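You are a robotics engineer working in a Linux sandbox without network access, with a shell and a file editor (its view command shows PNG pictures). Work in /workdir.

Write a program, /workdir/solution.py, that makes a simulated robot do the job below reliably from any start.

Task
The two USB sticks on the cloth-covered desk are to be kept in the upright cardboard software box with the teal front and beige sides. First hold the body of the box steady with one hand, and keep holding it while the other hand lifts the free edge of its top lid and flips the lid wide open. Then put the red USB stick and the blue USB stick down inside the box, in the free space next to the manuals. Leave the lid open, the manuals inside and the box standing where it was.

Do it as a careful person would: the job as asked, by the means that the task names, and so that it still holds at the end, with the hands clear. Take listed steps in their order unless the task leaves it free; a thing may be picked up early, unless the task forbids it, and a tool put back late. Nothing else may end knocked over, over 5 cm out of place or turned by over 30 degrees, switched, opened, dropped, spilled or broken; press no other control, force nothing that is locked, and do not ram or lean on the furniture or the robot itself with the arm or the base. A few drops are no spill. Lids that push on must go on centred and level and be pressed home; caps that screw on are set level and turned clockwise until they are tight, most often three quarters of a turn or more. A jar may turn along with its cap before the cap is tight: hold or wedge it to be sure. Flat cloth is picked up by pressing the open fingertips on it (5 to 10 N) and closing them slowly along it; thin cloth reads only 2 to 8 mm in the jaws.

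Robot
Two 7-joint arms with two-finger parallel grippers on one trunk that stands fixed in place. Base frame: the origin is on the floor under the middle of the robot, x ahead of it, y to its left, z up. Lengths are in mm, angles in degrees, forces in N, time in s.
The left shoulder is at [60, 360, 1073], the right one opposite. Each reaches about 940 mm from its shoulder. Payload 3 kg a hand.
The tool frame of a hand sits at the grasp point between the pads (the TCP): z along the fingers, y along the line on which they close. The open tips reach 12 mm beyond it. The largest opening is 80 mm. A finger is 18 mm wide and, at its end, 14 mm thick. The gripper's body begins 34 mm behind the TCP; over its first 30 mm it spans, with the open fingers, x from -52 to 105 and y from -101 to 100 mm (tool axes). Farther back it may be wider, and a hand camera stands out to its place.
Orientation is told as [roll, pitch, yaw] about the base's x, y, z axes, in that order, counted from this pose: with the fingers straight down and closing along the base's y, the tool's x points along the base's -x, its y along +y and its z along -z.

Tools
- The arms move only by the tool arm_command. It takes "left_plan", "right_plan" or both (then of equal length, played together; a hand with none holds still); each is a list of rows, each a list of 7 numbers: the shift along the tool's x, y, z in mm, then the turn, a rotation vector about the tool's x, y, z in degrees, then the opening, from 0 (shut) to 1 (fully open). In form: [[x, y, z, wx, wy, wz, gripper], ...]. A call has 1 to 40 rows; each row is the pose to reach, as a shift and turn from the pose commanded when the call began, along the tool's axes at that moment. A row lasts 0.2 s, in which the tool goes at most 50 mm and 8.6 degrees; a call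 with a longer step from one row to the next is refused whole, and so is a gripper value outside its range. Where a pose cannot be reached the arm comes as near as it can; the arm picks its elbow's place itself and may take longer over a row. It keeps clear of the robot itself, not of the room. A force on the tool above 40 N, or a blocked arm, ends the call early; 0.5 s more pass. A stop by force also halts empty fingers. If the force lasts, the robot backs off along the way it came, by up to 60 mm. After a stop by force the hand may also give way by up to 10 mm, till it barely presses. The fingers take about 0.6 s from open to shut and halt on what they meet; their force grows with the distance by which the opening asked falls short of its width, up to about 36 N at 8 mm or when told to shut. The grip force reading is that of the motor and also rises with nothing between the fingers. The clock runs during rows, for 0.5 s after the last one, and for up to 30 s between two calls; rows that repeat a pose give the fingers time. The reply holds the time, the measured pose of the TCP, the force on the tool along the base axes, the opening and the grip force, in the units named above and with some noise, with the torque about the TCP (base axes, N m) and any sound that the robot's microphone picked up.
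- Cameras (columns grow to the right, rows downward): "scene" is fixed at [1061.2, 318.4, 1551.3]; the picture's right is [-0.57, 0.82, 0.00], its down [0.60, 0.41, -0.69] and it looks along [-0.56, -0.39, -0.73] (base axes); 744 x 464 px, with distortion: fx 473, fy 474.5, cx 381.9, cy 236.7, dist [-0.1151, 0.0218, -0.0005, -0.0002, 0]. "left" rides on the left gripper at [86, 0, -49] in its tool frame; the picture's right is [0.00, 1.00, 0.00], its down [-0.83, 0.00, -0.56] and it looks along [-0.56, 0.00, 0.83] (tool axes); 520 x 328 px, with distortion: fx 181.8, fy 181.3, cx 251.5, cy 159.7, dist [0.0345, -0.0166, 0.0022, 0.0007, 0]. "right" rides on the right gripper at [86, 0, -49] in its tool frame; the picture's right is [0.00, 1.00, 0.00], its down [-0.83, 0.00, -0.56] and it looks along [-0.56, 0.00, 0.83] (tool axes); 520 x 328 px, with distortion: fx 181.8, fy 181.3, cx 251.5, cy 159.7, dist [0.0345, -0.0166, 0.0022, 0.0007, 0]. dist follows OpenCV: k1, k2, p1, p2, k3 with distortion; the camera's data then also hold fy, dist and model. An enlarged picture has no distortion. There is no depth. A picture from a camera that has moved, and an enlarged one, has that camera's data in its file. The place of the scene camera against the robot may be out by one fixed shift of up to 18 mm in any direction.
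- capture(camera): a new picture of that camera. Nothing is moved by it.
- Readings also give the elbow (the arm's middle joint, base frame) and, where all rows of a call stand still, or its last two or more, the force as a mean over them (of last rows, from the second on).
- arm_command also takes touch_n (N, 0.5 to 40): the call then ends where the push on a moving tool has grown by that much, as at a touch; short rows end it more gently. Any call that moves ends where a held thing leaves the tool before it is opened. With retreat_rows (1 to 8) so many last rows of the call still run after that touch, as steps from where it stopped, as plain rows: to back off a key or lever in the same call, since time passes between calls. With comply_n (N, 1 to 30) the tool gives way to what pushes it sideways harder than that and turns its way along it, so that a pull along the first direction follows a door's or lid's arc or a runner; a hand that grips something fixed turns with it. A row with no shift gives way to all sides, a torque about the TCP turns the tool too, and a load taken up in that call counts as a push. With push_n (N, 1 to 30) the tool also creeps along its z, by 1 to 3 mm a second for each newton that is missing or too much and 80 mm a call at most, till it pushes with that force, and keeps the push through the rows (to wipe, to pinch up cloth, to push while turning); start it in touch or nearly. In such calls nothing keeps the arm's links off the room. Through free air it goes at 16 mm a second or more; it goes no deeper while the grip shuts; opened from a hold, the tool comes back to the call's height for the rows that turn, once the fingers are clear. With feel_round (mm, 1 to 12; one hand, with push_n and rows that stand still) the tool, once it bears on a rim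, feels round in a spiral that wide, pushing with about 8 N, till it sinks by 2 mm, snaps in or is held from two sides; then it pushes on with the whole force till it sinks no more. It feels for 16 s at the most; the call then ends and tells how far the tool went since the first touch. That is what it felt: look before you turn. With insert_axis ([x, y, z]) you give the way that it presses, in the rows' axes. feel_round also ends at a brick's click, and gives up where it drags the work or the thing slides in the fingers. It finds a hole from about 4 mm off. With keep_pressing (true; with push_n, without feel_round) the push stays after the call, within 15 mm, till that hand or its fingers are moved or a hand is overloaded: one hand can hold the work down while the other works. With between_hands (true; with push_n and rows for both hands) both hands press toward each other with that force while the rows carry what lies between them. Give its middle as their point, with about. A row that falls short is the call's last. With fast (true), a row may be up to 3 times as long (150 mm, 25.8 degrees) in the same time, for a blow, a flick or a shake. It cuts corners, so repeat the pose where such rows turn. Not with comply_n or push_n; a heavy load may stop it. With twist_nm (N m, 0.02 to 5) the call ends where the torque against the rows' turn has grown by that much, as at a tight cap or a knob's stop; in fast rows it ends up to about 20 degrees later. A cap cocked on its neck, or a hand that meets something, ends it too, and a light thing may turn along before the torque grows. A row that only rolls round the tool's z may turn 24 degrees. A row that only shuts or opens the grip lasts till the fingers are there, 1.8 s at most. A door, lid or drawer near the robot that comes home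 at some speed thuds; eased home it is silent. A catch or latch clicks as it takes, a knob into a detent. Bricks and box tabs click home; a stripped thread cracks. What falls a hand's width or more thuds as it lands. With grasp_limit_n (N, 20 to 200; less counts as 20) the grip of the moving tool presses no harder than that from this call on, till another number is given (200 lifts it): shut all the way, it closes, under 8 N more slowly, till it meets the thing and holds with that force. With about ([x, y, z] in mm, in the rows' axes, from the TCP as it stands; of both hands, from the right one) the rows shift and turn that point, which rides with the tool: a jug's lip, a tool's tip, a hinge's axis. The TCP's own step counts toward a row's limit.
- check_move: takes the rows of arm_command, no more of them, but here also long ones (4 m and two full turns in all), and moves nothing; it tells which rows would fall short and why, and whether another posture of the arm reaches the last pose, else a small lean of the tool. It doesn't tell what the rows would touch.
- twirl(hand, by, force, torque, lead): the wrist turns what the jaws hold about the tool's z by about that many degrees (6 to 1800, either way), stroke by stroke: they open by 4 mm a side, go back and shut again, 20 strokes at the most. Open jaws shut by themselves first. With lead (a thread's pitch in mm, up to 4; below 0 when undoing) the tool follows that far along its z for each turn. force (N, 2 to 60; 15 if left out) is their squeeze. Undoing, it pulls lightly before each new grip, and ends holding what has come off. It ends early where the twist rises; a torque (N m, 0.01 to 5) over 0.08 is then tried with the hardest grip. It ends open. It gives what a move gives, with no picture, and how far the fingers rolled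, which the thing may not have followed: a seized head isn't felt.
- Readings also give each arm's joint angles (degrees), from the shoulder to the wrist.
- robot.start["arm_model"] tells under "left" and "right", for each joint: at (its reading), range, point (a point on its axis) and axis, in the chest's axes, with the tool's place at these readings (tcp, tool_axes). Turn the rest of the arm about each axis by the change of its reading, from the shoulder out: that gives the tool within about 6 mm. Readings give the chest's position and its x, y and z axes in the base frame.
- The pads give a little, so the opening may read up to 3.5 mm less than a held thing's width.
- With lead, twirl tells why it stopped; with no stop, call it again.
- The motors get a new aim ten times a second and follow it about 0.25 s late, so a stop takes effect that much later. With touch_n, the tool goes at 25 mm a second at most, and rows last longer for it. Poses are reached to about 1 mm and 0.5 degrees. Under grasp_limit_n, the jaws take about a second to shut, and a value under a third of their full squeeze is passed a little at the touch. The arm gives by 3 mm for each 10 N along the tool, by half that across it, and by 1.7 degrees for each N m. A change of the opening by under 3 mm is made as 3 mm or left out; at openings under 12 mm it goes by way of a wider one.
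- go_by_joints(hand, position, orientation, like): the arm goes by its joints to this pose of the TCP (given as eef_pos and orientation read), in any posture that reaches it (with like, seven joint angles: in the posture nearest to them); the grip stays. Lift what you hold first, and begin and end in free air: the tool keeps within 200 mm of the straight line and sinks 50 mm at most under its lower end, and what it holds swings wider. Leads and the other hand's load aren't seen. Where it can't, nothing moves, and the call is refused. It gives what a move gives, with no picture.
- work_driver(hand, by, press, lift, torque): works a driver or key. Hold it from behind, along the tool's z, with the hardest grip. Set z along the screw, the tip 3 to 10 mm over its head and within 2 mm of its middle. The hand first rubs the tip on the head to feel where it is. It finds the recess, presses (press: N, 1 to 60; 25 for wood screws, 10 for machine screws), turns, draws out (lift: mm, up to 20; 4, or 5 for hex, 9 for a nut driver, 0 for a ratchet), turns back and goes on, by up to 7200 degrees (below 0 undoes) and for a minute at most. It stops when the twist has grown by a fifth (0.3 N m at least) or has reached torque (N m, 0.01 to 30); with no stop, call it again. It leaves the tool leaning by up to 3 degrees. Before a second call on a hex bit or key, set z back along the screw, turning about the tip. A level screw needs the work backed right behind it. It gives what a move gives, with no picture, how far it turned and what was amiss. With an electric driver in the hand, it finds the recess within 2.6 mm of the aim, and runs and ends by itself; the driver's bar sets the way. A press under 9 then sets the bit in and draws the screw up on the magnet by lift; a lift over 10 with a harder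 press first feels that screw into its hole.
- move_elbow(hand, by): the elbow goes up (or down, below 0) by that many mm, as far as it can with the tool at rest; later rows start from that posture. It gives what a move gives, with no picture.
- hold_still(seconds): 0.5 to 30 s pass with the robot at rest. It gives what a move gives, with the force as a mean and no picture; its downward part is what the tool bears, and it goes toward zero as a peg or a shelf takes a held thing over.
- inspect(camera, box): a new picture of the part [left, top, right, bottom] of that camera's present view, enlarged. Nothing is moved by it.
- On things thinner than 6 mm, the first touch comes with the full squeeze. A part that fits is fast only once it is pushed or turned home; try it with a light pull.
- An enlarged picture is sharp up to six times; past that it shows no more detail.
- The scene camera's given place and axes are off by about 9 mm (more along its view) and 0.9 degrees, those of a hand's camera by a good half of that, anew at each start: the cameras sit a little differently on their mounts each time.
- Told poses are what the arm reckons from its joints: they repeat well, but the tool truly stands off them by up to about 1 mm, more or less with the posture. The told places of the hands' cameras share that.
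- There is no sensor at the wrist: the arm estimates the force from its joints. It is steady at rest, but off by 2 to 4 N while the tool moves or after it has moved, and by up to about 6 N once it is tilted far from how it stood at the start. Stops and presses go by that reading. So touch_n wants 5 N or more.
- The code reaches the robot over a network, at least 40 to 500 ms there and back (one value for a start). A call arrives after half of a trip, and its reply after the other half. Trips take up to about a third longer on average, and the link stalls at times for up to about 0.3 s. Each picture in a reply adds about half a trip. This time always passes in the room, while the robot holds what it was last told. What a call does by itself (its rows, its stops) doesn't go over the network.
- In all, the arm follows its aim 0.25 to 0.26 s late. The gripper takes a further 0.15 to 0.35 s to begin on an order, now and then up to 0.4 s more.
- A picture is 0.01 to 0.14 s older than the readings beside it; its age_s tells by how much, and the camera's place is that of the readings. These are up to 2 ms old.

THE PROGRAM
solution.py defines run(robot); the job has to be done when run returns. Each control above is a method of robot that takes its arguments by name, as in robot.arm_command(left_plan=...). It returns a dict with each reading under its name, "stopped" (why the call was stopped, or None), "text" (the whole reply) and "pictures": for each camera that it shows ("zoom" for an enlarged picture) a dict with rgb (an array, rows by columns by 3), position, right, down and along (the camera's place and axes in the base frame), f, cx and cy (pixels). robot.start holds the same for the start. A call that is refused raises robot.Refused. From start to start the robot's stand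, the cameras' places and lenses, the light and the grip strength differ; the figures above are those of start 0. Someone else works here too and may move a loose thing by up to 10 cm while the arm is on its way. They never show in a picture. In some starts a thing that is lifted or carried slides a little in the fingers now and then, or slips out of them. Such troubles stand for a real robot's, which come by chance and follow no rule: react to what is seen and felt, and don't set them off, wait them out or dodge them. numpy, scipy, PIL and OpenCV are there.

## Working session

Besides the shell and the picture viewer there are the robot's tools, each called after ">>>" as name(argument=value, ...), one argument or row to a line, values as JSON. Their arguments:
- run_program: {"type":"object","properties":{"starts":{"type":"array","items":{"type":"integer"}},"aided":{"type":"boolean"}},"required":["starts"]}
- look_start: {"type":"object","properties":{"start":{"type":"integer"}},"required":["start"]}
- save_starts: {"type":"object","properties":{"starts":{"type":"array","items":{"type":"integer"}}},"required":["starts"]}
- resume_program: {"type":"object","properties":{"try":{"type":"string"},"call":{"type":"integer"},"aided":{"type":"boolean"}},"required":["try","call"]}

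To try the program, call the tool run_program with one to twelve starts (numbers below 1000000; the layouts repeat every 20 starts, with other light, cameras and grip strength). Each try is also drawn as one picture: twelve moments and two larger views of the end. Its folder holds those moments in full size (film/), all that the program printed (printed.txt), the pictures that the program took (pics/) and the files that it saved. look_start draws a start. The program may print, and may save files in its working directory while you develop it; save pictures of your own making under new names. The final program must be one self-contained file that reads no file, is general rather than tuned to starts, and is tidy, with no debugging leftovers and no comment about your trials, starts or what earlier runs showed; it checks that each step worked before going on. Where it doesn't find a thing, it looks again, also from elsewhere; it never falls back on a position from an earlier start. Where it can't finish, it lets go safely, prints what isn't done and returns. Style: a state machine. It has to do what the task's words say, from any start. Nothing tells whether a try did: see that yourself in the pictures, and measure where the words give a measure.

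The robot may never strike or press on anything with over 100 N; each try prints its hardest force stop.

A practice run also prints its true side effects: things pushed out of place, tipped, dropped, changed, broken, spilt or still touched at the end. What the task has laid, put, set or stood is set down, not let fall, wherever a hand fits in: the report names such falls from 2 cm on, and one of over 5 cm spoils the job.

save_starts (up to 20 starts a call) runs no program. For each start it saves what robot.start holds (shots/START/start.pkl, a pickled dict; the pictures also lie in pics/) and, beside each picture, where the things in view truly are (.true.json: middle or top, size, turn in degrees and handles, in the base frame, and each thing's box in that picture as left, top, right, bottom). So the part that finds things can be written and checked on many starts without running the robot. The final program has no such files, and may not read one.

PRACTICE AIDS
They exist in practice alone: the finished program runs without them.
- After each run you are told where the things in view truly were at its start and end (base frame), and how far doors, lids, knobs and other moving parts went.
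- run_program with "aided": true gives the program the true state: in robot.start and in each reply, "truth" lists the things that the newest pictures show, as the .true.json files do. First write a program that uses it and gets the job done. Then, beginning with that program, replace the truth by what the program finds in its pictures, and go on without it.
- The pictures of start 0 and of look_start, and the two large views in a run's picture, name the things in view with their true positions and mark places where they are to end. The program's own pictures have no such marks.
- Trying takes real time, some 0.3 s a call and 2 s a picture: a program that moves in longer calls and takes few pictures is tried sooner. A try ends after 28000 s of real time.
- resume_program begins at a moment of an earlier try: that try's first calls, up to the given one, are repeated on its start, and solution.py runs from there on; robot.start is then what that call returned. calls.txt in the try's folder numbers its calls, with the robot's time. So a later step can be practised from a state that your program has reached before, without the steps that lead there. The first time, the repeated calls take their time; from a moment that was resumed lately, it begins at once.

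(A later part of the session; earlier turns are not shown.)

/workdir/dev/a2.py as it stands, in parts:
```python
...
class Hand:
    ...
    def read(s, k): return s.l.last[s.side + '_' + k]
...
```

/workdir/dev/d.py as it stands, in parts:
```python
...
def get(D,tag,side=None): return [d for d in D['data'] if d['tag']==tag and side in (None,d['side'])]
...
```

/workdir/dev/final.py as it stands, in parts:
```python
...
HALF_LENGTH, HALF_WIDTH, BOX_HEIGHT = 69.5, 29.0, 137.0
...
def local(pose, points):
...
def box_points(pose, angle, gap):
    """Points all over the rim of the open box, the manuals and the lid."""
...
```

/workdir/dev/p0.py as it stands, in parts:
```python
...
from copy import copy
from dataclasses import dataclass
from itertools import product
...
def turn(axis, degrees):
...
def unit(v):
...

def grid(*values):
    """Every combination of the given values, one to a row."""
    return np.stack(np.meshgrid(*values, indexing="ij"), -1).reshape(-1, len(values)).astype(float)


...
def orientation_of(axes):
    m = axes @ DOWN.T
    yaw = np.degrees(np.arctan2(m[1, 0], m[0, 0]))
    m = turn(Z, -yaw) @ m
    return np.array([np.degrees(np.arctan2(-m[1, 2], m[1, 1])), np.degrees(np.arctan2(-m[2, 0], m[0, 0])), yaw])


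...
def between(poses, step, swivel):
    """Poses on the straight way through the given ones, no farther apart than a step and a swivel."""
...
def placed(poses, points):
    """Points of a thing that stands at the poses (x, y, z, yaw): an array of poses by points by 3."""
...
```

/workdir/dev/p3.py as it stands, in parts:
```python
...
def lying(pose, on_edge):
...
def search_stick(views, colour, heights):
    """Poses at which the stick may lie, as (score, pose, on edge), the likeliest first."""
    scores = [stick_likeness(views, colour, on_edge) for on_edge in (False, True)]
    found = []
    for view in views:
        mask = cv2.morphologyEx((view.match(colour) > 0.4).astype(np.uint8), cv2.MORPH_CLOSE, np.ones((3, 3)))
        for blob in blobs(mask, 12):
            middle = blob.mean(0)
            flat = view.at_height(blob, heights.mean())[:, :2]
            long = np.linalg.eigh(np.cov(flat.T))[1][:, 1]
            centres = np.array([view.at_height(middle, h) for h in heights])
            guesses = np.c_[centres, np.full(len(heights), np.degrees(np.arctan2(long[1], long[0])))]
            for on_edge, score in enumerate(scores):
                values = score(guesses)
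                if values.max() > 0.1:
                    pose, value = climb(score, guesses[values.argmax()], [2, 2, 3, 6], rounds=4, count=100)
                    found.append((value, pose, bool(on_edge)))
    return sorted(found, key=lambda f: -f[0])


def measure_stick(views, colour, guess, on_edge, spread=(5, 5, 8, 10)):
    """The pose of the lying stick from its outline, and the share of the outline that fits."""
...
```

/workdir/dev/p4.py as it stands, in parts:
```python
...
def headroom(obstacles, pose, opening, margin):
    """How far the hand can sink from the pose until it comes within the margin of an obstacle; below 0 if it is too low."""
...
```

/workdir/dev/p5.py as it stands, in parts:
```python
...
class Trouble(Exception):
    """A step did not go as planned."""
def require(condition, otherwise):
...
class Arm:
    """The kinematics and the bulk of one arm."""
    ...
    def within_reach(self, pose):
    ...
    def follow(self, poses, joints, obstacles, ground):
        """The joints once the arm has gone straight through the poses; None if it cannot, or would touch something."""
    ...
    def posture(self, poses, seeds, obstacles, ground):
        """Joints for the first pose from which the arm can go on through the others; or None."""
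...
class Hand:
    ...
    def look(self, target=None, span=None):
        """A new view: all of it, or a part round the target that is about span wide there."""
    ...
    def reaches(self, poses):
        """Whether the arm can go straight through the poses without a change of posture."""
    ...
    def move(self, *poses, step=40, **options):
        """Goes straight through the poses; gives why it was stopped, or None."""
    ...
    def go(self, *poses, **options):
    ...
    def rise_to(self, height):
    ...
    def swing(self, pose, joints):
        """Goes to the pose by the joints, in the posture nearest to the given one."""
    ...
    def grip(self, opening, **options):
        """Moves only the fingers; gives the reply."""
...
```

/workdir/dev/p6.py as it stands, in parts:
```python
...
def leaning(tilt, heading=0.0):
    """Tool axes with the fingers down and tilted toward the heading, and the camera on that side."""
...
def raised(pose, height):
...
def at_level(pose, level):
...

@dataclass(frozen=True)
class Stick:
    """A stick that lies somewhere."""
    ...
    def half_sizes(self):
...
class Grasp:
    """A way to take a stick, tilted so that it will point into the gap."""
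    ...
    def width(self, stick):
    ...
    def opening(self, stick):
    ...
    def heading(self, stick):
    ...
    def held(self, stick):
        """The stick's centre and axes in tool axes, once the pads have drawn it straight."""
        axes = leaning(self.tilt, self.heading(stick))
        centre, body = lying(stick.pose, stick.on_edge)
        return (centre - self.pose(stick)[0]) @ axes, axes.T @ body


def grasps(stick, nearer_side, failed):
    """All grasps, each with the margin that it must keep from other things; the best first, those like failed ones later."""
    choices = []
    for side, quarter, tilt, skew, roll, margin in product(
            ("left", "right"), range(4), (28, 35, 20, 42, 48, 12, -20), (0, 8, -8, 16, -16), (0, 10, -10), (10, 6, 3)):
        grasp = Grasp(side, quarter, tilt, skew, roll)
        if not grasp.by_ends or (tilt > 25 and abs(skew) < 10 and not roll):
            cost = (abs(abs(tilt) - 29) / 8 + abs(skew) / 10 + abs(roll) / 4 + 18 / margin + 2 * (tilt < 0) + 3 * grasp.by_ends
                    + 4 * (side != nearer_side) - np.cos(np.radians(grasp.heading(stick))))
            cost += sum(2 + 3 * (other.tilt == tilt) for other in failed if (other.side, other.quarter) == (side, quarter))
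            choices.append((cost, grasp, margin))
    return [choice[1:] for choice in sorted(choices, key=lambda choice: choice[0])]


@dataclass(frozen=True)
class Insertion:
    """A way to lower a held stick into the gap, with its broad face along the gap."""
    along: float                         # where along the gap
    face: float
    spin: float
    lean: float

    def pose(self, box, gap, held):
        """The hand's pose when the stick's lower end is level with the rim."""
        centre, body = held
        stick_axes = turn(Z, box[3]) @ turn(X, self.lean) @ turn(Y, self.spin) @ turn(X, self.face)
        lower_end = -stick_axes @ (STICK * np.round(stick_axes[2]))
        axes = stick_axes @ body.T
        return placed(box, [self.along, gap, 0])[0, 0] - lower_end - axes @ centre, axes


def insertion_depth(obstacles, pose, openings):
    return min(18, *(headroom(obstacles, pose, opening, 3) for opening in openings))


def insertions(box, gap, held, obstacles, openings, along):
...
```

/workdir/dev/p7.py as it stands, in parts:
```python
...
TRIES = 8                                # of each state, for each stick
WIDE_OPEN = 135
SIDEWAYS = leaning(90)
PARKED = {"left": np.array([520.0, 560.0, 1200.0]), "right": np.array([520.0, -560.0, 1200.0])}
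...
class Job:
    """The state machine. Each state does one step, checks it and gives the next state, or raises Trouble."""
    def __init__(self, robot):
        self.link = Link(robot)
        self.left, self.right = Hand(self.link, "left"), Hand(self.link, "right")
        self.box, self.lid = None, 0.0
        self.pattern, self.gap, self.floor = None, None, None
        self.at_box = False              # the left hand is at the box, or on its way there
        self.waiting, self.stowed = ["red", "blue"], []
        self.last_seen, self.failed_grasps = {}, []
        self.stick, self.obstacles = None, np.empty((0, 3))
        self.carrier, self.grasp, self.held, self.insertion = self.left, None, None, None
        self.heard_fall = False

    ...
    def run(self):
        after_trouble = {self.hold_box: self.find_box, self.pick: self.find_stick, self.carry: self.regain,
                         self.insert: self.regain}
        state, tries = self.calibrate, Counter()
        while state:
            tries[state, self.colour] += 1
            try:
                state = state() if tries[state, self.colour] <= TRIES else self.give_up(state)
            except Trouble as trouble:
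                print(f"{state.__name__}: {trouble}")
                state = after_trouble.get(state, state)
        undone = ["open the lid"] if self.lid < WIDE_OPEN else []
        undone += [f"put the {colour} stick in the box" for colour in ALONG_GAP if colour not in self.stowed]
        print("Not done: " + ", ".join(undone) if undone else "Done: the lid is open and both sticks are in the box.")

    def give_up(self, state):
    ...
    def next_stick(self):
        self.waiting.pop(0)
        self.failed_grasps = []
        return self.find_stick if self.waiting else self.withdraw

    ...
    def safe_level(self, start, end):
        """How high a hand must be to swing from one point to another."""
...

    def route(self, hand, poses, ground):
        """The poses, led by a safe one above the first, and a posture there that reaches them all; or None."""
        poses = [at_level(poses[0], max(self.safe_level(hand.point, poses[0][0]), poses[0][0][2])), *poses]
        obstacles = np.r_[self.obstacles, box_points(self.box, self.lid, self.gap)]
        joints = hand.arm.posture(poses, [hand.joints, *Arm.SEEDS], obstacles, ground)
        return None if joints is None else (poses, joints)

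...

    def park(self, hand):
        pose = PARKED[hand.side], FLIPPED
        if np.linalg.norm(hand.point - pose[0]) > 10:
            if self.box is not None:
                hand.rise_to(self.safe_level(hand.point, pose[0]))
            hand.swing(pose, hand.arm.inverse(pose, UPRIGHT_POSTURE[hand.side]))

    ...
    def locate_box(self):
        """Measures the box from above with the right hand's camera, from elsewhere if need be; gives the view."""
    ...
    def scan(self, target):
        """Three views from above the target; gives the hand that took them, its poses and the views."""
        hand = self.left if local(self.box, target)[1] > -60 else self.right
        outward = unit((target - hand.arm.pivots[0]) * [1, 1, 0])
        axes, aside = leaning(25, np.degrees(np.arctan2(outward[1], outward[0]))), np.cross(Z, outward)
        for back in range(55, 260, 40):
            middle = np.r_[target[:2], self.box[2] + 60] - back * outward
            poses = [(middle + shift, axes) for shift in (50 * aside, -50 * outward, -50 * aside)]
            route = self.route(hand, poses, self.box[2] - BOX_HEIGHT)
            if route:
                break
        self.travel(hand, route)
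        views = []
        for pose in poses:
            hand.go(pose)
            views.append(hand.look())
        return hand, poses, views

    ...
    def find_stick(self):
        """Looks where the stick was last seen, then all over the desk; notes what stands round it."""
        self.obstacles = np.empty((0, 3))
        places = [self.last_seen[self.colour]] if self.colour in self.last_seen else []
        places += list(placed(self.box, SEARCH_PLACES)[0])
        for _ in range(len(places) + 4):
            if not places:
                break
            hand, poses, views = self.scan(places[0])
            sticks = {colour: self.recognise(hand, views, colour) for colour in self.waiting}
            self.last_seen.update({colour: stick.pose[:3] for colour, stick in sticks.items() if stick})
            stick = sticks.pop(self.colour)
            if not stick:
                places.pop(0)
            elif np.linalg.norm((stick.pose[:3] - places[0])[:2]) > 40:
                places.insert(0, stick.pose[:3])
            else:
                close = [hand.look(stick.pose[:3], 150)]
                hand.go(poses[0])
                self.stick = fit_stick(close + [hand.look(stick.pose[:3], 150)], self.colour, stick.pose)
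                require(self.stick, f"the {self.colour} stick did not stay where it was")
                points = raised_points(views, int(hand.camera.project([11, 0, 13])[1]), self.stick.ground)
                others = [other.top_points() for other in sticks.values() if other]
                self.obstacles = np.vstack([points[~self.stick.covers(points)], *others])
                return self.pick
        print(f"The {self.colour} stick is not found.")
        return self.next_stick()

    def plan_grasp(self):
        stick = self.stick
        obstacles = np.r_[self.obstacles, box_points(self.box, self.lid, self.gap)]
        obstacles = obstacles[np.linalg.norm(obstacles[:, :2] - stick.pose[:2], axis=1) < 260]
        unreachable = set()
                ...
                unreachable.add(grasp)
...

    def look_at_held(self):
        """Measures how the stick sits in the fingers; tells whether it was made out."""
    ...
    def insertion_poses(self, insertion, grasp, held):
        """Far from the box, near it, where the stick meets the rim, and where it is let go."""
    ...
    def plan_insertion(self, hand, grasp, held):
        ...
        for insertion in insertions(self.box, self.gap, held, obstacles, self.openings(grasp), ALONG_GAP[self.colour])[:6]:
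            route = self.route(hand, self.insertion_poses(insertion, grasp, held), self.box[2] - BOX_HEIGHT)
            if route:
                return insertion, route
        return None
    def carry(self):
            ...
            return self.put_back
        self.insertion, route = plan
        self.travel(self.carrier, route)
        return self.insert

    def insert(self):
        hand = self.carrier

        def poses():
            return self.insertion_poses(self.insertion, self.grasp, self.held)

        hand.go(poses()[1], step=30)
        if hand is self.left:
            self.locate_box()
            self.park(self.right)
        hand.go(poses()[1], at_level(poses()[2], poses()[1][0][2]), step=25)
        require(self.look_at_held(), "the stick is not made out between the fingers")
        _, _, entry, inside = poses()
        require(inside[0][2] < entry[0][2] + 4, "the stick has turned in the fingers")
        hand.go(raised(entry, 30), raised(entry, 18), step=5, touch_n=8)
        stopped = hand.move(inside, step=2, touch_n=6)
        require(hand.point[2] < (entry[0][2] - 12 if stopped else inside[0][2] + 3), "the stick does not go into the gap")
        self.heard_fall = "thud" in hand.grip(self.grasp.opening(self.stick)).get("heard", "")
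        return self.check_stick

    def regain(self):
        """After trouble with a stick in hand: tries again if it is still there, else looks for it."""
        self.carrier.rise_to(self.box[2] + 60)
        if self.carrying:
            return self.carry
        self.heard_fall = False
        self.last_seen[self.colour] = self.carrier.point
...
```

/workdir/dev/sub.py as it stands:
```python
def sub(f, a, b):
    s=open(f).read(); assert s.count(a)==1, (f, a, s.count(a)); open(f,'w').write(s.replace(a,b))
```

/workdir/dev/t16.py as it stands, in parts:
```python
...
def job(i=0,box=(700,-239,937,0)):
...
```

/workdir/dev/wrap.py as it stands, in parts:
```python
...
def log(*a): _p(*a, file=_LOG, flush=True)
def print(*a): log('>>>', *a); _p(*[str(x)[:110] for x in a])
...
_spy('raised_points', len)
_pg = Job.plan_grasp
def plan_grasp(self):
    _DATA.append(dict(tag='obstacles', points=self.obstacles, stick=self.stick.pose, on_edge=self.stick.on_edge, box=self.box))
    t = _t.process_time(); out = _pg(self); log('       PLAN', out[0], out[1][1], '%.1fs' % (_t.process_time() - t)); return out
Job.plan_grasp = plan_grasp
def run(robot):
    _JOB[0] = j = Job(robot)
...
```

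```bash
cd /workdir/dev; python - <<'E'
from sub import sub
sub('p0.py','from dataclasses import dataclass','from dataclasses import dataclass, replace')
sub('p0.py','''def grid(*values):''','''def bearing(v):
    return np.degrees(np.arctan2(v[1], v[0]))


def grid(*values):''')
sub('p0.py','yaw = np.degrees(np.arctan2(m[1, 0], m[0, 0]))','yaw = bearing(m[:, 0])')
sub('p3.py','np.full(len(heights), np.degrees(np.arctan2(long[1], long[0])))','np.full(len(heights), bearing(long))')
sub('p6.py','''        """The stick's centre and axes in tool axes, once the pads have drawn it straight."""
        axes = leaning(self.tilt, self.heading(stick))
        centre, body = lying(stick.pose, stick.on_edge)
        return (centre - self.pose(stick)[0]) @ axes, axes.T @ body
''','''        """The stick's centre and axes in tool axes, once the pads have drawn it straight."""
        point, axes = replace(self, skew=0).pose(stick)
        centre, body = lying(stick.pose, stick.on_edge)
        return (centre - point) @ axes * [1, 0, 1], axes.T @ body
''')
s=open('p6.py').read()
a=s.index('def grasps('); b=s.index('@dataclass(frozen=True)\nclass Insertion')
s=s[:a]+'''def grasps(stick, nearer_side, failed):
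    """All grasps as (cost, grasp, margin to keep from other things), the best first and those like failed ones later."""
    choices = []
    for side, quarter, tilt, skew, roll, margin in product(
            ("left", "right"), range(4), (28, 35, 20, 40, 12, -20), (0, 8, -8, 16, -16), (0, 10, -10), (10, 6, 3)):
        grasp = Grasp(side, quarter, tilt, skew, roll)
        if not grasp.by_ends or (tilt > 25 and abs(skew) < 10 and not roll):
            cost = (abs(abs(tilt) - 29) / 8 + abs(skew) / 10 + abs(roll) / 2 + 20 / margin + 2 * (tilt < 0) + 4 * grasp.by_ends
                    + 5 * (side != nearer_side) - np.cos(np.radians(grasp.heading(stick))))
            cost += sum(1.5 + 3 * (other.tilt == tilt) for other in failed if (other.side, other.quarter) == (side, quarter))
            choices.append((cost, grasp, margin))
    return sorted(choices, key=lambda choice: choice[0])


@dataclass(frozen=True)
class Touch:
    """A way to press one fingertip of the wide-open hand on a stick."""
    heading: float
    tilt: float
    roll: float
    inset: float                         # along the stick, from its middle

    def pose(self, stick):
        axes = turn(Z, self.heading) @ turn(X, self.roll) @ leaning(self.tilt)
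        tips = grid([-9, 9], [-54, 54], [12]) @ axes.T
        return placed(stick.pose, [self.inset, 0, stick.half_sizes[2]])[0, 0] - tips[tips[:, 2].argmin()], axes


def touches(outward):
    """All touches for an arm that reaches out at that bearing, the best first."""
    return [Touch(outward + aside, tilt, roll, inset)
            for inset, tilt, aside, roll in product((0, -8, 8, -15, 15), (30, 38, 22), (0, 20, -20, 40, -40), (10, -10))]


'''+s[b:]
open('p6.py','w').write(s)
sub('p6.py','''    lean: float

''','''    lean: float
    across: float = 0                    # from the middle of the gap

''')
sub('p6.py','[self.along, gap, 0]','[self.along, gap + self.across, 0]')

# ---- p7
sub('p7.py','''WIDE_OPEN = 135
''','''DRAGS = 3                                # for each stick
EASY_GRASP = 5.6                         # rather than take a costlier grasp, the stick is dragged to a better place
WIDE_OPEN = 135
''')
sub('p7.py','''        self.last_seen, self.failed_grasps = {}, []
''','''        self.first_seen, self.last_seen, self.failed_grasps = {}, {}, []
        self.tries = Counter()
''')
sub('p7.py','''        after_trouble = {self.hold_box: self.find_box, self.pick: self.find_stick, self.carry: self.regain,
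                         self.insert: self.regain}
        state, tries = self.calibrate, Counter()
        while state:
            tries[state, self.colour] += 1
            try:
                state = state() if tries[state, self.colour] <= TRIES else self.give_up(state)
''','''        after_trouble = {self.hold_box: self.find_box, self.pick: self.find_stick, self.drag: self.find_stick,
                         self.carry: self.regain, self.insert: self.regain}
        state = self.calibrate
        while state:
            self.tries[state, self.colour] += 1
            try:
                state = state() if self.tries[state, self.colour] <= TRIES else self.give_up(state)
''')
s=open('p7.py').read()
a=s.index('    def route(self'); b=s.index('    def park(self')
s=s[:a]+'''    def surroundings(self):
        return np.r_[self.obstacles, box_points(self.box, self.lid, self.gap)]

    def route(self, hand, poses, ground):
        """The poses, led by a safe one above the first, a posture there that reaches them all, and the ground; or None."""
        poses = [at_level(poses[0], max(self.safe_level(hand.point, poses[0][0]), poses[0][0][2])), *poses]
        joints = hand.arm.posture(poses, [hand.joints, *Arm.SEEDS], self.surroundings(), ground)
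        return None if joints is None else (poses, joints, ground)

    def travel(self, hand, route):
        """Goes to the beginning of a route: straight if the arm's posture allows, else drawn in and by the joints."""
        require(route, f"the {hand.side} hand cannot reach its aim")
        poses, joints, ground = route
        self.park(self.right if hand is self.left else self.left)
        hand.rise_to(self.safe_level(hand.point, poses[0][0]))
        if hand.arm.follow([hand.pose, *poses], hand.joints, self.surroundings(), ground) is not None and hand.reaches(poses):
            hand.go(poses[0])
        else:
            if hand.point[0] > poses[0][0][0] + 30:
                hand.move((np.r_[poses[0][0][0], hand.point[1:]], hand.axes))
            hand.swing(poses[0], joints)

'''+s[b:]
a=s.index('    def plan_grasp(self'); b=s.index('    def look_at_held(self')
s=s[:a]+'''    def nearby_obstacles(self):
        obstacles = self.surroundings()
        return obstacles[np.linalg.norm(obstacles[:, :2] - self.stick.pose[:2], axis=1) < 330]

    def plan_grasp(self, most):
        """The best grasp that costs at most so much and leads to an insertion, and the route to it; or None."""
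        stick, obstacles, unreachable = self.stick, self.nearby_obstacles(), set()
        for cost, grasp, margin in grasps(stick, "left" if local(self.box, stick.pose[:3])[1] > -40 else "right", self.failed_grasps):
            hand, pose = getattr(self, grasp.side), grasp.pose(stick)
            if cost > most:
                break
            if grasp not in unreachable and hand.arm.within_reach(pose) and headroom(obstacles, pose, grasp.opening(stick), margin) > 0:
                route = self.route(hand, [pose], stick.ground)
                if route and self.plan_insertion(hand, grasp, grasp.held(stick)):
                    return grasp, route
                unreachable.add(grasp)
        return None

    def plan_drag(self):
        """A hand, a touch, a stroke and a route that draw the stick back toward where it first lay, or else nearer; or None."""
        stick, obstacles = self.stick, self.nearby_obstacles()
        back = self.first_seen[self.colour] - stick.pose[:3]
        if self.tries[self.drag, self.colour] >= DRAGS or abs(back[2]) > 12:
            return None
        way = (back if np.linalg.norm(back) > 30 else self.left.arm.pivots[0] - stick.pose[:3]) * [1, 1, 0]
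        for length, hand in product((min(np.linalg.norm(way), 65), 30), (self.left, self.right)):
            for touch in touches(bearing(stick.pose[:3] - hand.arm.pivots[0])):
                point, axes = touch.pose(stick)
                stroke = between([(point, axes), (point + length * unit(way), axes)], 25, 1)
                if all(hand.arm.within_reach(pose) and headroom(obstacles, pose, 80, 7) > 0 for pose in stroke):
                    route = self.route(hand, stroke, stick.ground)
                    if route:
                        return hand, touch, length * unit(way), route
        return None

    def choose(self):
        self.plan = self.plan_grasp(EASY_GRASP)
        if not self.plan:
            self.plan = self.plan_drag()
            if self.plan:
                return self.drag
            self.plan = self.plan_grasp(np.inf)
        require(self.plan, f"no grasp reaches the {self.colour} stick")
        return self.pick

    def come_down(self, hand, way, heights):
        """Lowers the hand to a grasp or touch until it feels it, and looks at these heights whether the stick is still there."""
        planned = self.stick.pose
        for height in heights:
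            hand.go(raised(way.pose(self.stick), height), touch_n=10)
            view = hand.look(self.stick.pose[:3], 130)
            pose, share = measure_stick([view], self.colour, self.stick.pose, self.stick.on_edge, spread=(5, 5, 2, 10))
            if share < 0.7 or np.linalg.norm(pose[:2] - planned[:2]) > 7 or abs(pose[3] - planned[3]) > 10:
                self.failed_grasps = []
                raise Trouble(f"the {self.colour} stick is no longer where it was")
            self.stick = Stick(pose, self.stick.on_edge)
        pose = way.pose(self.stick)
        hand.go(raised(pose, 12), step=5, touch_n=8)
        touched = hand.move(raised(pose, -8), step=1, touch_n=6)
        require(touched and hand.point[2] < pose[0][2] + 6, "the fingertips did not come down where they should")

    def drag(self):
        hand, touch, stroke, route = self.plan
        self.travel(hand, route)
        hand.asked_opening = 80
        self.come_down(hand, touch, [70])
        point, axes = raised(hand.pose, -2)
        self.last_seen[self.colour] = self.stick.pose[:3] + stroke
        hand.go((point, axes), (point + stroke, axes), step=3)
        hand.go(raised(hand.pose, 30), step=10)
        self.failed_grasps = []
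        return self.find_stick

    def pick(self):
        grasp, route = self.plan
        hand = self.carrier = getattr(self, grasp.side)
        self.failed_grasps.append(grasp)
        self.travel(hand, route)
        self.grasp, hand.asked_opening = grasp, grasp.opening(self.stick)
        self.come_down(hand, grasp, [70, 25])
        hand.grip(0, grasp_limit_n=200)
        if abs(hand.opening - grasp.width(self.stick)) > 3.5:
            hand.grip(grasp.opening(self.stick))
            raise Trouble("the fingers did not close on the stick")
        self.failed_grasps.pop()
        self.held, self.failed_insertions = grasp.held(self.stick), []
        return self.carry

'''+s[b:]
open('p7.py','w').write(s)
sub('p7.py','''after_trouble = {self.hold_box: self.find_box, self.pick: self.find_stick, self.drag: self.find_stick,
                         self.carry''','''after_trouble = {self.hold_box: self.find_box, self.choose: self.find_stick, self.drag: self.find_stick,
                         self.pick: self.find_stick, self.carry''')
sub('p7.py','''        self.first_seen, self.last_seen, self.failed_grasps = {}, {}, []
''','''        self.first_seen, self.last_seen = {}, {}
        self.plan, self.failed_grasps, self.failed_insertions = None, [], []
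''')
sub('p7.py','''        self.waiting.pop(0)
        self.failed_grasps = []
''','''        self.waiting.pop(0)
        self.failed_grasps, self.failed_insertions = [], []
''')
sub('p7.py','leaning(25, np.degrees(np.arctan2(outward[1], outward[0])))','leaning(25, bearing(outward))')
sub('p7.py','''                return self.pick
        print(f"The {self.colour} stick is not found.")''','''                self.first_seen.setdefault(self.colour, self.stick.pose[:3])
                return self.choose
        print(f"The {self.colour} stick is not found.")''')
sub('p7.py','''            route = self.route(hand, self.insertion_poses(insertion, grasp, held), self.box[2] - BOX_HEIGHT)
            if route:
''','''            poses = self.insertion_poses(insertion, grasp, held)
            route = insertion not in self.failed_insertions and self.route(hand, poses, self.box[2] - BOX_HEIGHT)
            if route:
''')
sub('p7.py','''        self.insertion, route = plan
        self.travel(self.carrier, route)
''','''        self.insertion, route = plan
        self.failed_insertions.append(self.insertion)
        self.travel(self.carrier, route)
''')
s=open('p7.py').read()
a=s.index('    def insert(self'); b=s.index('    def regain(self')
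s=s[:a]+'''    def insert(self):
        """Lowers the stick into the gap, a little to either side if it meets something, and lets go once it is in."""
        hand = self.carrier

        def poses(across=0):
            return self.insertion_poses(replace(self.insertion, across=across), self.grasp, self.held)

        hand.go(poses()[1], step=30)
        if hand is self.left:
            self.locate_box()
            self.park(self.right)
        hand.go(poses()[1], at_level(poses()[2], poses()[1][0][2]), step=25)
        for across in (0, 5, -5, 9, -9):
            require(self.look_at_held(), "the stick is not made out between the fingers")
            _, _, entry, inside = poses(across)
            require(inside[0][2] < entry[0][2] + 4, "the stick has turned in the fingers")
            hand.go(raised(entry, 25), raised(entry, 15), step=5, touch_n=8)
            stopped = hand.move(inside, step=2, touch_n=6)
            require(self.carrying, "the stick has slipped out")
            if hand.point[2] < (entry[0][2] - 12 if stopped else inside[0][2] + 3):
                self.heard_fall = "thud" in hand.grip(self.grasp.opening(self.stick)).get("heard", "")
                return self.check_stick
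            hand.go(raised(entry, 25), step=10)
        raise Trouble("the stick does not go into the gap")

'''+s[b:]
open('p7.py','w').write(s)
sub('wrap.py','''_pg = Job.plan_grasp
def plan_grasp(self):
    _DATA.append(dict(tag='obstacles', points=self.obstacles, stick=self.stick.pose, on_edge=self.stick.on_edge, box=self.box))
    t = _t.process_time(); out = _pg(self); log('       PLAN', out[0], out[1][1], '%.1fs' % (_t.process_time() - t)); return out
Job.plan_grasp = plan_grasp
''','''_pg = Job.choose
def choose(self):
    _DATA.append(dict(tag='obstacles', points=self.obstacles, stick=self.stick.pose, on_edge=self.stick.on_edge, box=self.box))
    t = _t.process_time(); out = _pg(self); p = self.plan
    log('       PLAN', self.stick, *(p[:1] if len(p) == 2 else (p[0].side, *p[1:3])), p[-1][1], '%.1fs' % (_t.process_time() - t))
    _p('plan', self.stick.pose.round(), *[tuple(np.round(v).item() if not isinstance(v, str) else v for v in vars(x).values()) for x in p if isinstance(x, (Grasp, Touch))], '' if len(p) == 2 else p[0].side); return out
Job.choose = choose
''')
E
./mk.sh wrap.py
cat > t31.py <<'E'
from t16 import *
box=np.array([(700,-239,937,0),(650,-289,937,0)][int(sys.argv[1])],float)
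j=job(0,box); home=j.box+(159,239,-182,0); j.first_seen['red']=home[:3]
t0=time.time()
for dx in range(80,-81,-20):
    row=''
    for dy in range(40,-101,-20):
        j.stick=Stick(home+(dx,dy,0,0),False)
        if np.hypot(dx,dy)>105 or (np.abs(local(j.stick.pose,j.obstacles))[:,:2]<[33,12]).all(1).any(): row+='%-16s'%'.'; continue
        t=time.time()
        try:
            j.choose(); p=j.plan
            s=('%s%d t%d s%d r%d'%(p[0].side[0],p[0].quarter,p[0].tilt,p[0].skew,p[0].roll)) if len(p)==2 else 'D%s t%d i%d %d'%(p[0].side[0],p[1].tilt,p[1].inset,np.linalg.norm(p[2]))
        except Trouble: s='X'
        row+='%-16s'%(s+('*' if time.time()-t>5 else ''))
    print('%4d'%dx,row,flush=True)
print(time.time()-t0)
E
(timeout 550 python t31.py 0 > /tmp/a0.txt 2>&1 & timeout 550 python t31.py 1 > /tmp/a1.txt 2>&1; wait); cat /tmp/a0.txt /tmp/a1.txt
```

```text
1399 final.py
  80 X               X               X               X               X               X               .               .               
  60 X               X               X               X               X               Dr t38 i-15 65  X               .               
  40 Dl t38 i-8 56   Dl t38 i-8 44   X               Dr t38 i-15 44  Dr t38 i-8 56   Dr t38 i0 65    Dr t38 i0 65    .               
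  20 l0 t35 s0 r0    l0 t35 s-8 r0   Dl t38 i0 65    Dl t38 i-8 65   Dr t38 i0 44    Dr t30 i0 63    Dr t38 i0 65    Dr t30 i0 65    
   0 l0 t28 s0 r0    l0 t28 s0 r0    l0 t28 s-16 r0  Dl t38 i0 65    Dl t38 i0 40    Dr t30 i0 60    Dr t30 i0 65    Dr t30 i0 65    
 -20 l0 t28 s0 r0    l0 t28 s0 r0    l0 t28 s16 r0   Dl t30 i0 65    Dl t30 i0 44    Dl t38 i-15 63  Dr t22 i0 29    Dr t22 i0 65    
 -40 l0 t28 s0 r0    l0 t28 s0 r0    l0 t35 s-16 r0  Dl t30 i0 44    Dl t30 i0 56    Dl t38 i-15 65  Dr t22 i15 29   .               
 -60 l0 t20 s0 r0    l0 t28 s8 r0    l0 t35 s-16 r0  Dl t30 i0 63    Dl t30 i0 65    Dl t38 i-8 65   X               .               
 -80 l0 t12 s8 r0    l0 t12 s0 r0    Dl t30 i0 65    Dl t30 i0 65    Dl t30 i0 65    Dl t38 i0 65    .               .               
18.740916967391968
  80 Dl t38 i-15 65  Dr t38 i0 65    Dr t38 i0 65    Dr t30 i0 65    Dr t30 i0 65    Dr t30 i0 65    .               .               
  60 l0 t35 s-16 r0  Dl t38 i-8 63   Dl t38 i-15 60  Dr t30 i0 63    Dr t30 i0 65    Dr t30 i0 65    Dr t30 i0 65    .               
  40 l0 t28 s0 r0    l0 t35 s0 r0    Dl t38 i0 40    Dl t38 i-8 44   Dl t38 i-15 56  Dr t30 i0 65    Dr t30 i0 65    .               
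  20 l0 t28 s0 r0    l0 t28 s0 r0    l0 t28 s0 r0    Dl t30 i0 65    Dl t38 i0 44    Dl t38 i-15 63  Dr t30 i0 65    Dr t30 i0 65    
   0 l0 t28 s0 r0    l0 t28 s0 r0    l0 t28 s8 r0    l0 t28 s8 r0    Dl t30 i0 40    Dl t38 i0 60    Dr t30 i0 65    Dr t30 i0 65    
 -20 l0 t28 s0 r0    l0 t28 s0 r0    l0 t28 s16 r0   l0 t28 s16 r0   Dl t30 i0 44    Dl t38 i0 63    Dr t22 i0 65    Dr t22 i8 65    
 -40 l0 t28 s0 r0    l0 t28 s0 r0    l0 t35 s-16 r0  Dl t30 i0 44    Dl t30 i0 56    Dl t30 i0 65    Dr t22 i15 65   .               
 -60 l0 t20 s0 r0    l0 t28 s8 r0    l0 t35 s-16 r0  Dl t30 i0 63    Dl t30 i0 65    Dl t30 i0 65    X*              .               
 -80 l0 t12 s8 r0    l0 t12 s0 r0    Dl t30 i0 65    Dl t30 i0 65    Dl t30 i0 65    Dl t30 i0 65    .               .               
17.668073892593384
```

>>> run_program(
  starts=[2,7,8,9,10,11],
  aided=true,
)

```text
start 2: the program ran to its end; ended at 436 s after 397 calls; force stops 0; side effects: none; picture: runs/018_start2/film.png
truly, at the start (base frame, mm): software box middle [650.0, -239.0, 868.0], turned 180.0 degrees; software box lid middle [650.0, -239.0, 937.0], turned to -0.0 degrees (shut 0.0, open 170.0); usb stick middle [815.0, 0.0, 755.0], turned -90.0 degrees; usb stick middle [575.0, 180.0, 755.0], turned -90.0 degrees
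truly, at the end (base frame, mm): software box middle [650.0, -240.0, 868.0], turned -179.0 degrees; software box lid middle [651.0, -297.0, 946.0], turned to 163.4 degrees (shut 0.0, open 170.0); usb stick middle [685.0, -256.0, 813.0], turned -141.0 degrees; usb stick middle [625.0, -259.0, 831.0], turned 1.0 degrees; right mouse button middle [663.0, 44.0, 774.0], slid to -0.0 (shut 0.0, open 1.0); computer mouse middle [627.0, 55.0, 770.0], turned -84.0 degrees; left mouse button middle [660.0, 74.0, 774.0], slid to -0.0 (shut 0.0, open 1.0); manual middle [650.0, -224.0, 867.0], turned -179.0 degrees; mouse mat middle [613.0, 32.0, 751.0], turned -90.0 degrees; manual middle [650.0, -240.0, 867.0], turned -179.0 degrees; handbook cover middle [661.0, -220.0, 799.0], turned to -0.0 degrees (shut 0.0, open 175.0); handbook middle [660.0, -220.0, 787.0], turned -91.0 degrees; course book cover middle [660.0, -221.0, 775.0], turned to -0.0 degrees (shut 0.0, open 175.0); course book middle [660.0, -221.0, 762.0], turned -91.0 degrees; mouse cord middle [794.0, 109.0, 753.0]; keypad enter key middle [645.0, 247.0, 759.0], slid to -0.0 (shut 0.0, open 2.0)
truly, parts that move: software box lid turns from 0 (shut) to 170 (open) degrees: -0 at the start, -0 to 163.4 on the way, 163.4 at the end; handbook cover turns from 0 (shut) to 175 (open) degrees: -0 at the start, -0 to -0 on the way, -0 at the end; right mouse button slides from 0 (shut) to 1 (open) mm: -0 at the start, -0 to -0 on the way, -0 at the end; scroll wheel turns from 0 (shut) to 360 (open) degrees: -0 at the start, -0 to -0 on the way, -0 at the end; left mouse button slides from 0 (shut) to 1 (open) mm: -0 at the start, -0 to -0 on the way, -0 at the end; keypad enter key slides from 0 (shut) to 2 (open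) mm: -0 at the start, -0 to -0 on the way, -0 at the end; keypad dot key slides from 0 (shut) to 2 (open) mm: -0 at the start, -0 to -0 on the way, -0 at the end; keypad plus key slides from 0 (shut) to 2 (open) mm: -0 at the start, -0 to -0 on the way, -0 at the end
plan [808.   2. 760.   1.] ('left', 0, 28, 8, 0) 
pick: the red stick is no longer where it was
find_stick: the red stick did not stay where it was
plan [811. -94. 756.  15.] (9.0, 30, 10, 0) left
plan [810. -84. 757.  14.] (9.0, 30, 10, 0) left
plan [810. -75. 757.  14.] (10.0, 30, 10, 0) left
plan [810. -66. 759.  14.] ('left', 0, 28, -8, 0) 
CHECK True 35.50767 []
plan [568. 182. 756.   1.] ('left', 0, 28, 0, 0) 
CHECK True 9.432199 []
Done: the lid is open and both sticks are in the box.
t 435.6

start 7: the program ran to its end; ended at 264 s after 226 calls; force stops 0; side effects: none; picture: runs/018_start7/film.png
truly, at the start (base frame, mm): software box middle [650.0, -289.0, 868.0], turned 180.0 degrees; software box lid middle [650.0, -289.0, 937.0], turned to -0.0 degrees (shut 0.0, open 170.0); usb stick middle [815.0, -50.0, 755.0], turned -90.0 degrees; usb stick middle [575.0, 130.0, 755.0], turned -90.0 degrees; computer mouse middle [627.0, 5.0, 770.0], turned -84.0 degrees; left mouse button middle [660.0, 24.0, 774.0], slid to -0.0 (shut 0.0, open 1.0); right mouse button middle [663.0, -6.0, 774.0], slid to -0.0 (shut 0.0, open 1.0); mouse mat middle [613.0, -18.0, 751.0], turned -90.0 degrees
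truly, at the end (base frame, mm): software box middle [650.0, -290.0, 868.0], turned 180.0 degrees; software box lid middle [649.0, -346.0, 946.0], turned to 163.3 degrees (shut 0.0, open 170.0); usb stick middle [826.0, -109.0, 759.0], turned -16.0 degrees; usb stick middle [625.0, -305.0, 831.0], turned -1.0 degrees; right mouse button middle [663.0, -6.0, 774.0], slid to -0.0 (shut 0.0, open 1.0); computer mouse middle [627.0, 5.0, 770.0], turned -84.0 degrees; left mouse button middle [660.0, 24.0, 774.0], slid to -0.0 (shut 0.0, open 1.0); manual middle [650.0, -273.0, 867.0], turned 180.0 degrees; mouse mat middle [613.0, -18.0, 751.0], turned -90.0 degrees; manual middle [650.0, -290.0, 867.0], turned 180.0 degrees; handbook cover middle [661.0, -270.0, 799.0], turned to -0.0 degrees (shut 0.0, open 175.0); handbook middle [660.0, -270.0, 787.0], turned -91.0 degrees; course book cover middle [660.0, -271.0, 775.0], turned to -0.0 degrees (shut 0.0, open 175.0); course book middle [660.0, -271.0, 762.0], turned -91.0 degrees; mouse cord middle [794.0, 59.0, 753.0]; keypad enter key middle [645.0, 197.0, 759.0], slid to -0.0 (shut 0.0, open 2.0)
truly, parts that move: software box lid turns from 0 (shut) to 170 (open) degrees: -0 at the start, -0 to 163.3 on the way, 163.3 at the end; left mouse button slides from 0 (shut) to 1 (open) mm: -0 at the start, -0 to -0 on the way, -0 at the end; right mouse button slides from 0 (shut) to 1 (open) mm: -0 at the start, -0 to -0 on the way, -0 at the end; handbook cover turns from 0 (shut) to 175 (open) degrees: -0 at the start, -0 to -0 on the way, -0 at the end; course book cover turns from 0 (shut) to 175 (open) degrees: -0 at the start, -0 to -0 on the way, -0 at the end; scroll wheel turns from 0 (shut) to 360 (open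) degrees: -0 at the start, -0 to -0 on the way, -0 at the end; keypad enter key slides from 0 (shut) to 2 (open) mm: -0 at the start, -0 to -0 on the way, -0 at the end; keypad dot key slides from 0 (shut) to 2 (open) mm: -0 at the start, -0 to -0 on the way, -0 at the end
plan [807. -50. 755.  -0.] ('left', 0, 28, 16, 0) 
pick: the red stick is no longer where it was
plan [ 822. -134.  755.    8.] (16.0, 30, 10, 0) right
find_stick: the red stick did not stay where it was
find_stick: the red stick did not stay where it was
find_stick: the red stick did not stay where it was
find_stick: the red stick did not stay where it was
find_stick: the red stick did not stay where it was
find_stick: the red stick did not stay where it was
find_stick: given up
plan [567. 130. 754.  -0.] ('left', 0, 28, 0, 0) 
CHECK True 12.7699 []
Not done: put the red stick in the box
t 263.9

start 8: the program ran to its end; ended at 213 s after 124 calls; force stops 0; side effects: none; picture: runs/018_start8/film.png
truly, at the start (base frame, mm): software box middle [650.0, -239.0, 868.0], turned 180.0 degrees; software box lid middle [650.0, -239.0, 937.0], turned to -0.0 degrees (shut 0.0, open 170.0); usb stick middle [815.0, 0.0, 755.0], turned -90.0 degrees; usb stick middle [575.0, 180.0, 755.0], turned -90.0 degrees
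truly, at the end (base frame, mm): software box middle [650.0, -239.0, 868.0], turned 179.0 degrees; software box lid middle [649.0, -296.0, 946.0], turned to 163.3 degrees (shut 0.0, open 170.0); usb stick middle [672.0, -254.0, 831.0], turned -2.0 degrees; usb stick middle [624.0, -255.0, 831.0], turned -1.0 degrees; right mouse button middle [663.0, 44.0, 774.0], slid to -0.0 (shut 0.0, open 1.0); computer mouse middle [627.0, 55.0, 770.0], turned -84.0 degrees; left mouse button middle [660.0, 74.0, 774.0], slid to -0.0 (shut 0.0, open 1.0); manual middle [650.0, -223.0, 867.0], turned 179.0 degrees; mouse mat middle [613.0, 32.0, 751.0], turned -90.0 degrees; manual middle [650.0, -239.0, 867.0], turned 179.0 degrees; handbook cover middle [661.0, -220.0, 799.0], turned to -0.0 degrees (shut 0.0, open 175.0); handbook middle [660.0, -220.0, 787.0], turned -91.0 degrees; course book cover middle [660.0, -221.0, 775.0], turned to -0.0 degrees (shut 0.0, open 175.0); course book middle [660.0, -221.0, 762.0], turned -91.0 degrees; mouse cord middle [794.0, 109.0, 753.0]; keypad enter key middle [645.0, 247.0, 759.0], slid to -0.0 (shut 0.0, open 2.0)
truly, parts that move: software box lid turns from 0 (shut) to 170 (open) degrees: -0 at the start, -0 to 163.3 on the way, 163.3 at the end; handbook cover turns from 0 (shut) to 175 (open) degrees: -0 at the start, -0 to -0 on the way, -0 at the end; right mouse button slides from 0 (shut) to 1 (open) mm: -0 at the start, -0 to -0 on the way, -0 at the end; scroll wheel turns from 0 (shut) to 360 (open) degrees: -0 at the start, -0 to -0 on the way, -0 at the end; left mouse button slides from 0 (shut) to 1 (open) mm: -0 at the start, -0 to -0 on the way, -0 at the end; keypad enter key slides from 0 (shut) to 2 (open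) mm: -0 at the start, -0 to -0 on the way, -0 at the end; keypad dot key slides from 0 (shut) to 2 (open) mm: -0 at the start, -0 to -0 on the way, -0 at the end; keypad plus key slides from 0 (shut) to 2 (open) mm: -0 at the start, -0 to -0 on the way, -0 at the end
plan [810.  -0. 756.   0.] ('left', 0, 28, 8, 0) 
CHECK True 19.932957 []
plan [570. 180. 756.   0.] ('left', 0, 28, 0, 0) 
CHECK True 27.58199 []
Done: the lid is open and both sticks are in the box.
t 213.2

start 9: the program ran to its end; ended at 94 s after 65 calls; force stops 0; side effects: none; picture: runs/018_start9/film.png
truly, at the start (base frame, mm): software box middle [700.0, -239.0, 868.0], turned 180.0 degrees; software box lid middle [700.0, -239.0, 937.0], turned to -0.0 degrees (shut 0.0, open 170.0); usb stick middle [865.0, 0.0, 755.0], turned -90.0 degrees; usb stick middle [625.0, 180.0, 755.0], turned -90.0 degrees; handbook cover middle [711.0, -220.0, 799.0], turned to -0.0 degrees (shut 0.0, open 175.0); handbook middle [710.0, -220.0, 787.0], turned -91.0 degrees
truly, at the end (base frame, mm): software box middle [700.0, -240.0, 868.0], turned -180.0 degrees; software box lid middle [700.0, -298.0, 942.0], turned to 170.0 degrees (shut 0.0, open 170.0); usb stick middle [865.0, 0.0, 755.0], turned -90.0 degrees; usb stick middle [625.0, 180.0, 755.0], turned -90.0 degrees; manual middle [700.0, -224.0, 867.0], turned -180.0 degrees; computer mouse middle [677.0, 55.0, 770.0], turned -84.0 degrees; mouse mat middle [663.0, 32.0, 751.0], turned -90.0 degrees; manual middle [700.0, -240.0, 867.0], turned -180.0 degrees; right mouse button middle [713.0, 44.0, 774.0], slid to -0.0 (shut 0.0, open 1.0); left mouse button middle [710.0, 74.0, 774.0], slid to -0.0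 (shut 0.0, open 1.0); handbook cover middle [711.0, -220.0, 799.0], turned to -0.0 degrees (shut 0.0, open 175.0); handbook middle [710.0, -220.0, 787.0], turned -91.0 degrees; course book cover middle [710.0, -221.0, 775.0], turned to -0.0 degrees (shut 0.0, open 175.0); course book middle [710.0, -221.0, 762.0], turned -91.0 degrees; keypad enter key middle [695.0, 247.0, 759.0], slid to -0.0 (shut 0.0, open 2.0); keypad dot key middle [684.0, 265.0, 759.0], slid to -0.0 (shut 0.0, open 2.0)
truly, parts that move: software box lid turns from 0 (shut) to 170 (open) degrees: -0 at the start, -0 to 170 on the way, 170 at the end; handbook cover turns from 0 (shut) to 175 (open) degrees: -0 at the start, -0 to -0 on the way, -0 at the end; right mouse button slides from 0 (shut) to 1 (open) mm: -0 at the start, -0 to -0 on the way, -0 at the end; left mouse button slides from 0 (shut) to 1 (open) mm: -0 at the start, -0 to -0 on the way, -0 at the end; keypad enter key slides from 0 (shut) to 2 (open) mm: -0 at the start, -0 to -0 on the way, -0 at the end; keypad dot key slides from 0 (shut) to 2 (open) mm: -0 at the start, -0 to -0 on the way, -0 at the end; keypad plus key slides from 0 (shut) to 2 (open) mm: -0 at the start, -0 to -0 on the way, -0 at the end; keypad three key slides from 0 (shut) to 2 (open) mm: -0 at the start, -0 to -0 on the way, -0 at the end
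open_lid: stopped in row 4 (right hand): the force on the tool changed by as much as was asked; the commanded 
open_lid: stopped in row 3 (right hand): the force on the tool changed by as much as was asked; the commanded 
open_lid: stopped in row 3 (right hand): the force on the tool changed by as much as was asked; the commanded 
open_lid: stopped in row 3 (right hand): the force on the tool changed by as much as was asked; the commanded 
open_lid: stopped in row 3 (right hand): the force on the tool changed by as much as was asked; the commanded 
open_lid: stopped in row 3 (right hand): the force on the tool changed by as much as was asked; the commanded 
open_lid: stopped in row 4 (right hand): the force on the tool changed by as much as was asked; the commanded 
open_lid: given up
Not done: open the lid, put the red stick in the box, put the blue stick in the box
t 93.7

start 10: the program ran to its end; ended at 339 s after 177 calls; force stops 0; side effects: none; picture: runs/018_start10/film.png
truly, at the start (base frame, mm): software box middle [650.0, -289.0, 868.0], turned 180.0 degrees; software box lid middle [650.0, -289.0, 937.0], turned to -0.0 degrees (shut 0.0, open 170.0); usb stick middle [815.0, -50.0, 755.0], turned -90.0 degrees; usb stick middle [575.0, 130.0, 755.0], turned -90.0 degrees
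truly, at the end (base frame, mm): software box middle [650.0, -288.0, 868.0], turned 179.0 degrees; software box lid middle [649.0, -345.0, 946.0], turned to 162.9 degrees (shut 0.0, open 170.0); usb stick middle [672.0, -305.0, 831.0], turned -1.0 degrees; usb stick middle [606.0, -306.0, 830.0], turned -2.0 degrees; right mouse button middle [663.0, -6.0, 774.0], slid to -0.0 (shut 0.0, open 1.0); computer mouse middle [627.0, 5.0, 770.0], turned -84.0 degrees; left mouse button middle [660.0, 24.0, 774.0], slid to -0.0 (shut 0.0, open 1.0); mouse mat middle [613.0, -18.0, 751.0], turned -90.0 degrees; manual middle [650.0, -272.0, 867.0], turned 179.0 degrees; manual middle [650.0, -288.0, 867.0], turned 179.0 degrees; handbook cover middle [661.0, -270.0, 799.0], turned to -0.0 degrees (shut 0.0, open 175.0); handbook middle [660.0, -270.0, 787.0], turned -91.0 degrees; course book cover middle [660.0, -271.0, 775.0], turned to -0.0 degrees (shut 0.0, open 175.0); course book middle [660.0, -271.0, 762.0], turned -91.0 degrees; mouse cord middle [794.0, 59.0, 753.0]; keypad enter key middle [645.0, 197.0, 759.0], slid to -0.0 (shut 0.0, open 2.0)
truly, parts that move: software box lid turns from 0 (shut) to 170 (open) degrees: -0 at the start, -0 to 162.9 on the way, 162.9 at the end; handbook cover turns from 0 (shut) to 175 (open) degrees: -0 at the start, -0 to -0 on the way, -0 at the end; right mouse button slides from 0 (shut) to 1 (open) mm: -0 at the start, -0 to -0 on the way, -0 at the end; left mouse button slides from 0 (shut) to 1 (open) mm: -0 at the start, -0 to -0 on the way, -0 at the end; keypad enter key slides from 0 (shut) to 2 (open) mm: -0 at the start, -0 to -0 on the way, -0 at the end; keypad dot key slides from 0 (shut) to 2 (open) mm: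 -0 at the start, -0 to -0 on the way, -0 at the end; keypad plus key slides from 0 (shut) to 2 (open) mm: -0 at the start, -0 to -0 on the way, -0 at the end; keypad three key slides from 0 (shut) to 2 (open) mm: -0 at the start, -0 to -0 on the way, -0 at the end
plan [809. -49. 754.  -0.] ('left', 0, 28, 8, 0) 
pick: the red stick is no longer where it was
plan [869. -65. 748.  -3.] (20.0, 30, 10, 0) right
plan [818. -51. 756.  -2.] ('left', 0, 28, 0, 0) 
CHECK True 33.421646 []
plan [568. 130. 754.  -0.] ('left', 0, 28, 0, 0) 
CHECK True 32.18461 []
Done: the lid is open and both sticks are in the box.
t 338.9

start 11: the program ran to its end; ended at 351 s after 178 calls; force stops 0; side effects: none; picture: runs/018_start11/film.png
truly, at the start (base frame, mm): software box middle [650.0, -239.0, 868.0], turned 180.0 degrees; software box lid middle [650.0, -239.0, 937.0], turned to -0.0 degrees (shut 0.0, open 170.0); usb stick middle [815.0, 0.0, 755.0], turned -90.0 degrees; usb stick middle [575.0, 180.0, 755.0], turned -90.0 degrees; handbook cover middle [661.0, -220.0, 799.0], turned to -0.0 degrees (shut 0.0, open 175.0)
truly, at the end (base frame, mm): software box middle [651.0, -238.0, 868.0], turned 179.0 degrees; software box lid middle [650.0, -294.0, 948.0], turned to 159.0 degrees (shut 0.0, open 170.0); usb stick middle [640.0, -256.0, 813.0], turned 84.0 degrees; usb stick middle [626.0, -251.0, 850.0], turned -1.0 degrees; right mouse button middle [663.0, 44.0, 774.0], slid to -0.0 (shut 0.0, open 1.0); computer mouse middle [627.0, 55.0, 770.0], turned -84.0 degrees; left mouse button middle [660.0, 74.0, 774.0], slid to -0.0 (shut 0.0, open 1.0); manual middle [651.0, -222.0, 867.0], turned 179.0 degrees; mouse mat middle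 [613.0, 32.0, 751.0], turned -90.0 degrees; manual middle [651.0, -238.0, 867.0], turned 179.0 degrees; handbook cover middle [661.0, -220.0, 799.0], turned to -0.0 degrees (shut 0.0, open 175.0); handbook middle [660.0, -220.0, 787.0], turned -91.0 degrees; course book cover middle [660.0, -221.0, 775.0], turned to -0.0 degrees (shut 0.0, open 175.0); mouse cord middle [794.0, 108.0, 753.0]; course book middle [660.0, -221.0, 762.0], turned -91.0 degrees; keypad enter key middle [645.0, 247.0, 759.0], slid to -0.0 (shut 0.0, open 2.0)
truly, parts that move: software box lid turns from 0 (shut) to 170 (open) degrees: -0 at the start, -0 to 159 on the way, 159 at the end; handbook cover turns from 0 (shut) to 175 (open) degrees: -0 at the start, -0 to -0 on the way, -0 at the end; right mouse button slides from 0 (shut) to 1 (open) mm: -0 at the start, -0 to -0 on the way, -0 at the end; left mouse button slides from 0 (shut) to 1 (open) mm: -0 at the start, -0 to -0 on the way, -0 at the end; keypad enter key slides from 0 (shut) to 2 (open) mm: -0 at the start, -0 to -0 on the way, -0 at the end; keypad dot key slides from 0 (shut) to 2 (open) mm: -0 at the start, -0 to -0 on the way, -0 at the end; keypad plus key slides from 0 (shut) to 2 (open) mm: -0 at the start, -0 to -0 on the way, -0 at the end; keypad three key slides from 0 (shut) to 2 (open) mm: -0 at the start, -0 to -0 on the way, -0 at the end
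open_lid: the lid's edge is not felt
plan [808.   1. 754.  -0.] ('left', 0, 28, 16, 0) 
carry: stopped in row 5 (left hand): the held thing left the tool; the commanded pose is now the measured one
plan [807.   3. 756.  15.] ('left', 0, 28, 0, 0) 
carry: stopped in row 8 (left hand): the held thing left the tool; the commanded pose is now the measured one
plan [805.   3. 756.  14.] ('left', 0, 28, 0, 0) 
CHECK True 36.442467 []
plan [568. 180. 757.  -1.] ('left', 0, 28, 0, 0) 
CHECK False 15.502436 []
Done: the lid is open and both sticks are in the box.
t 350.3
```

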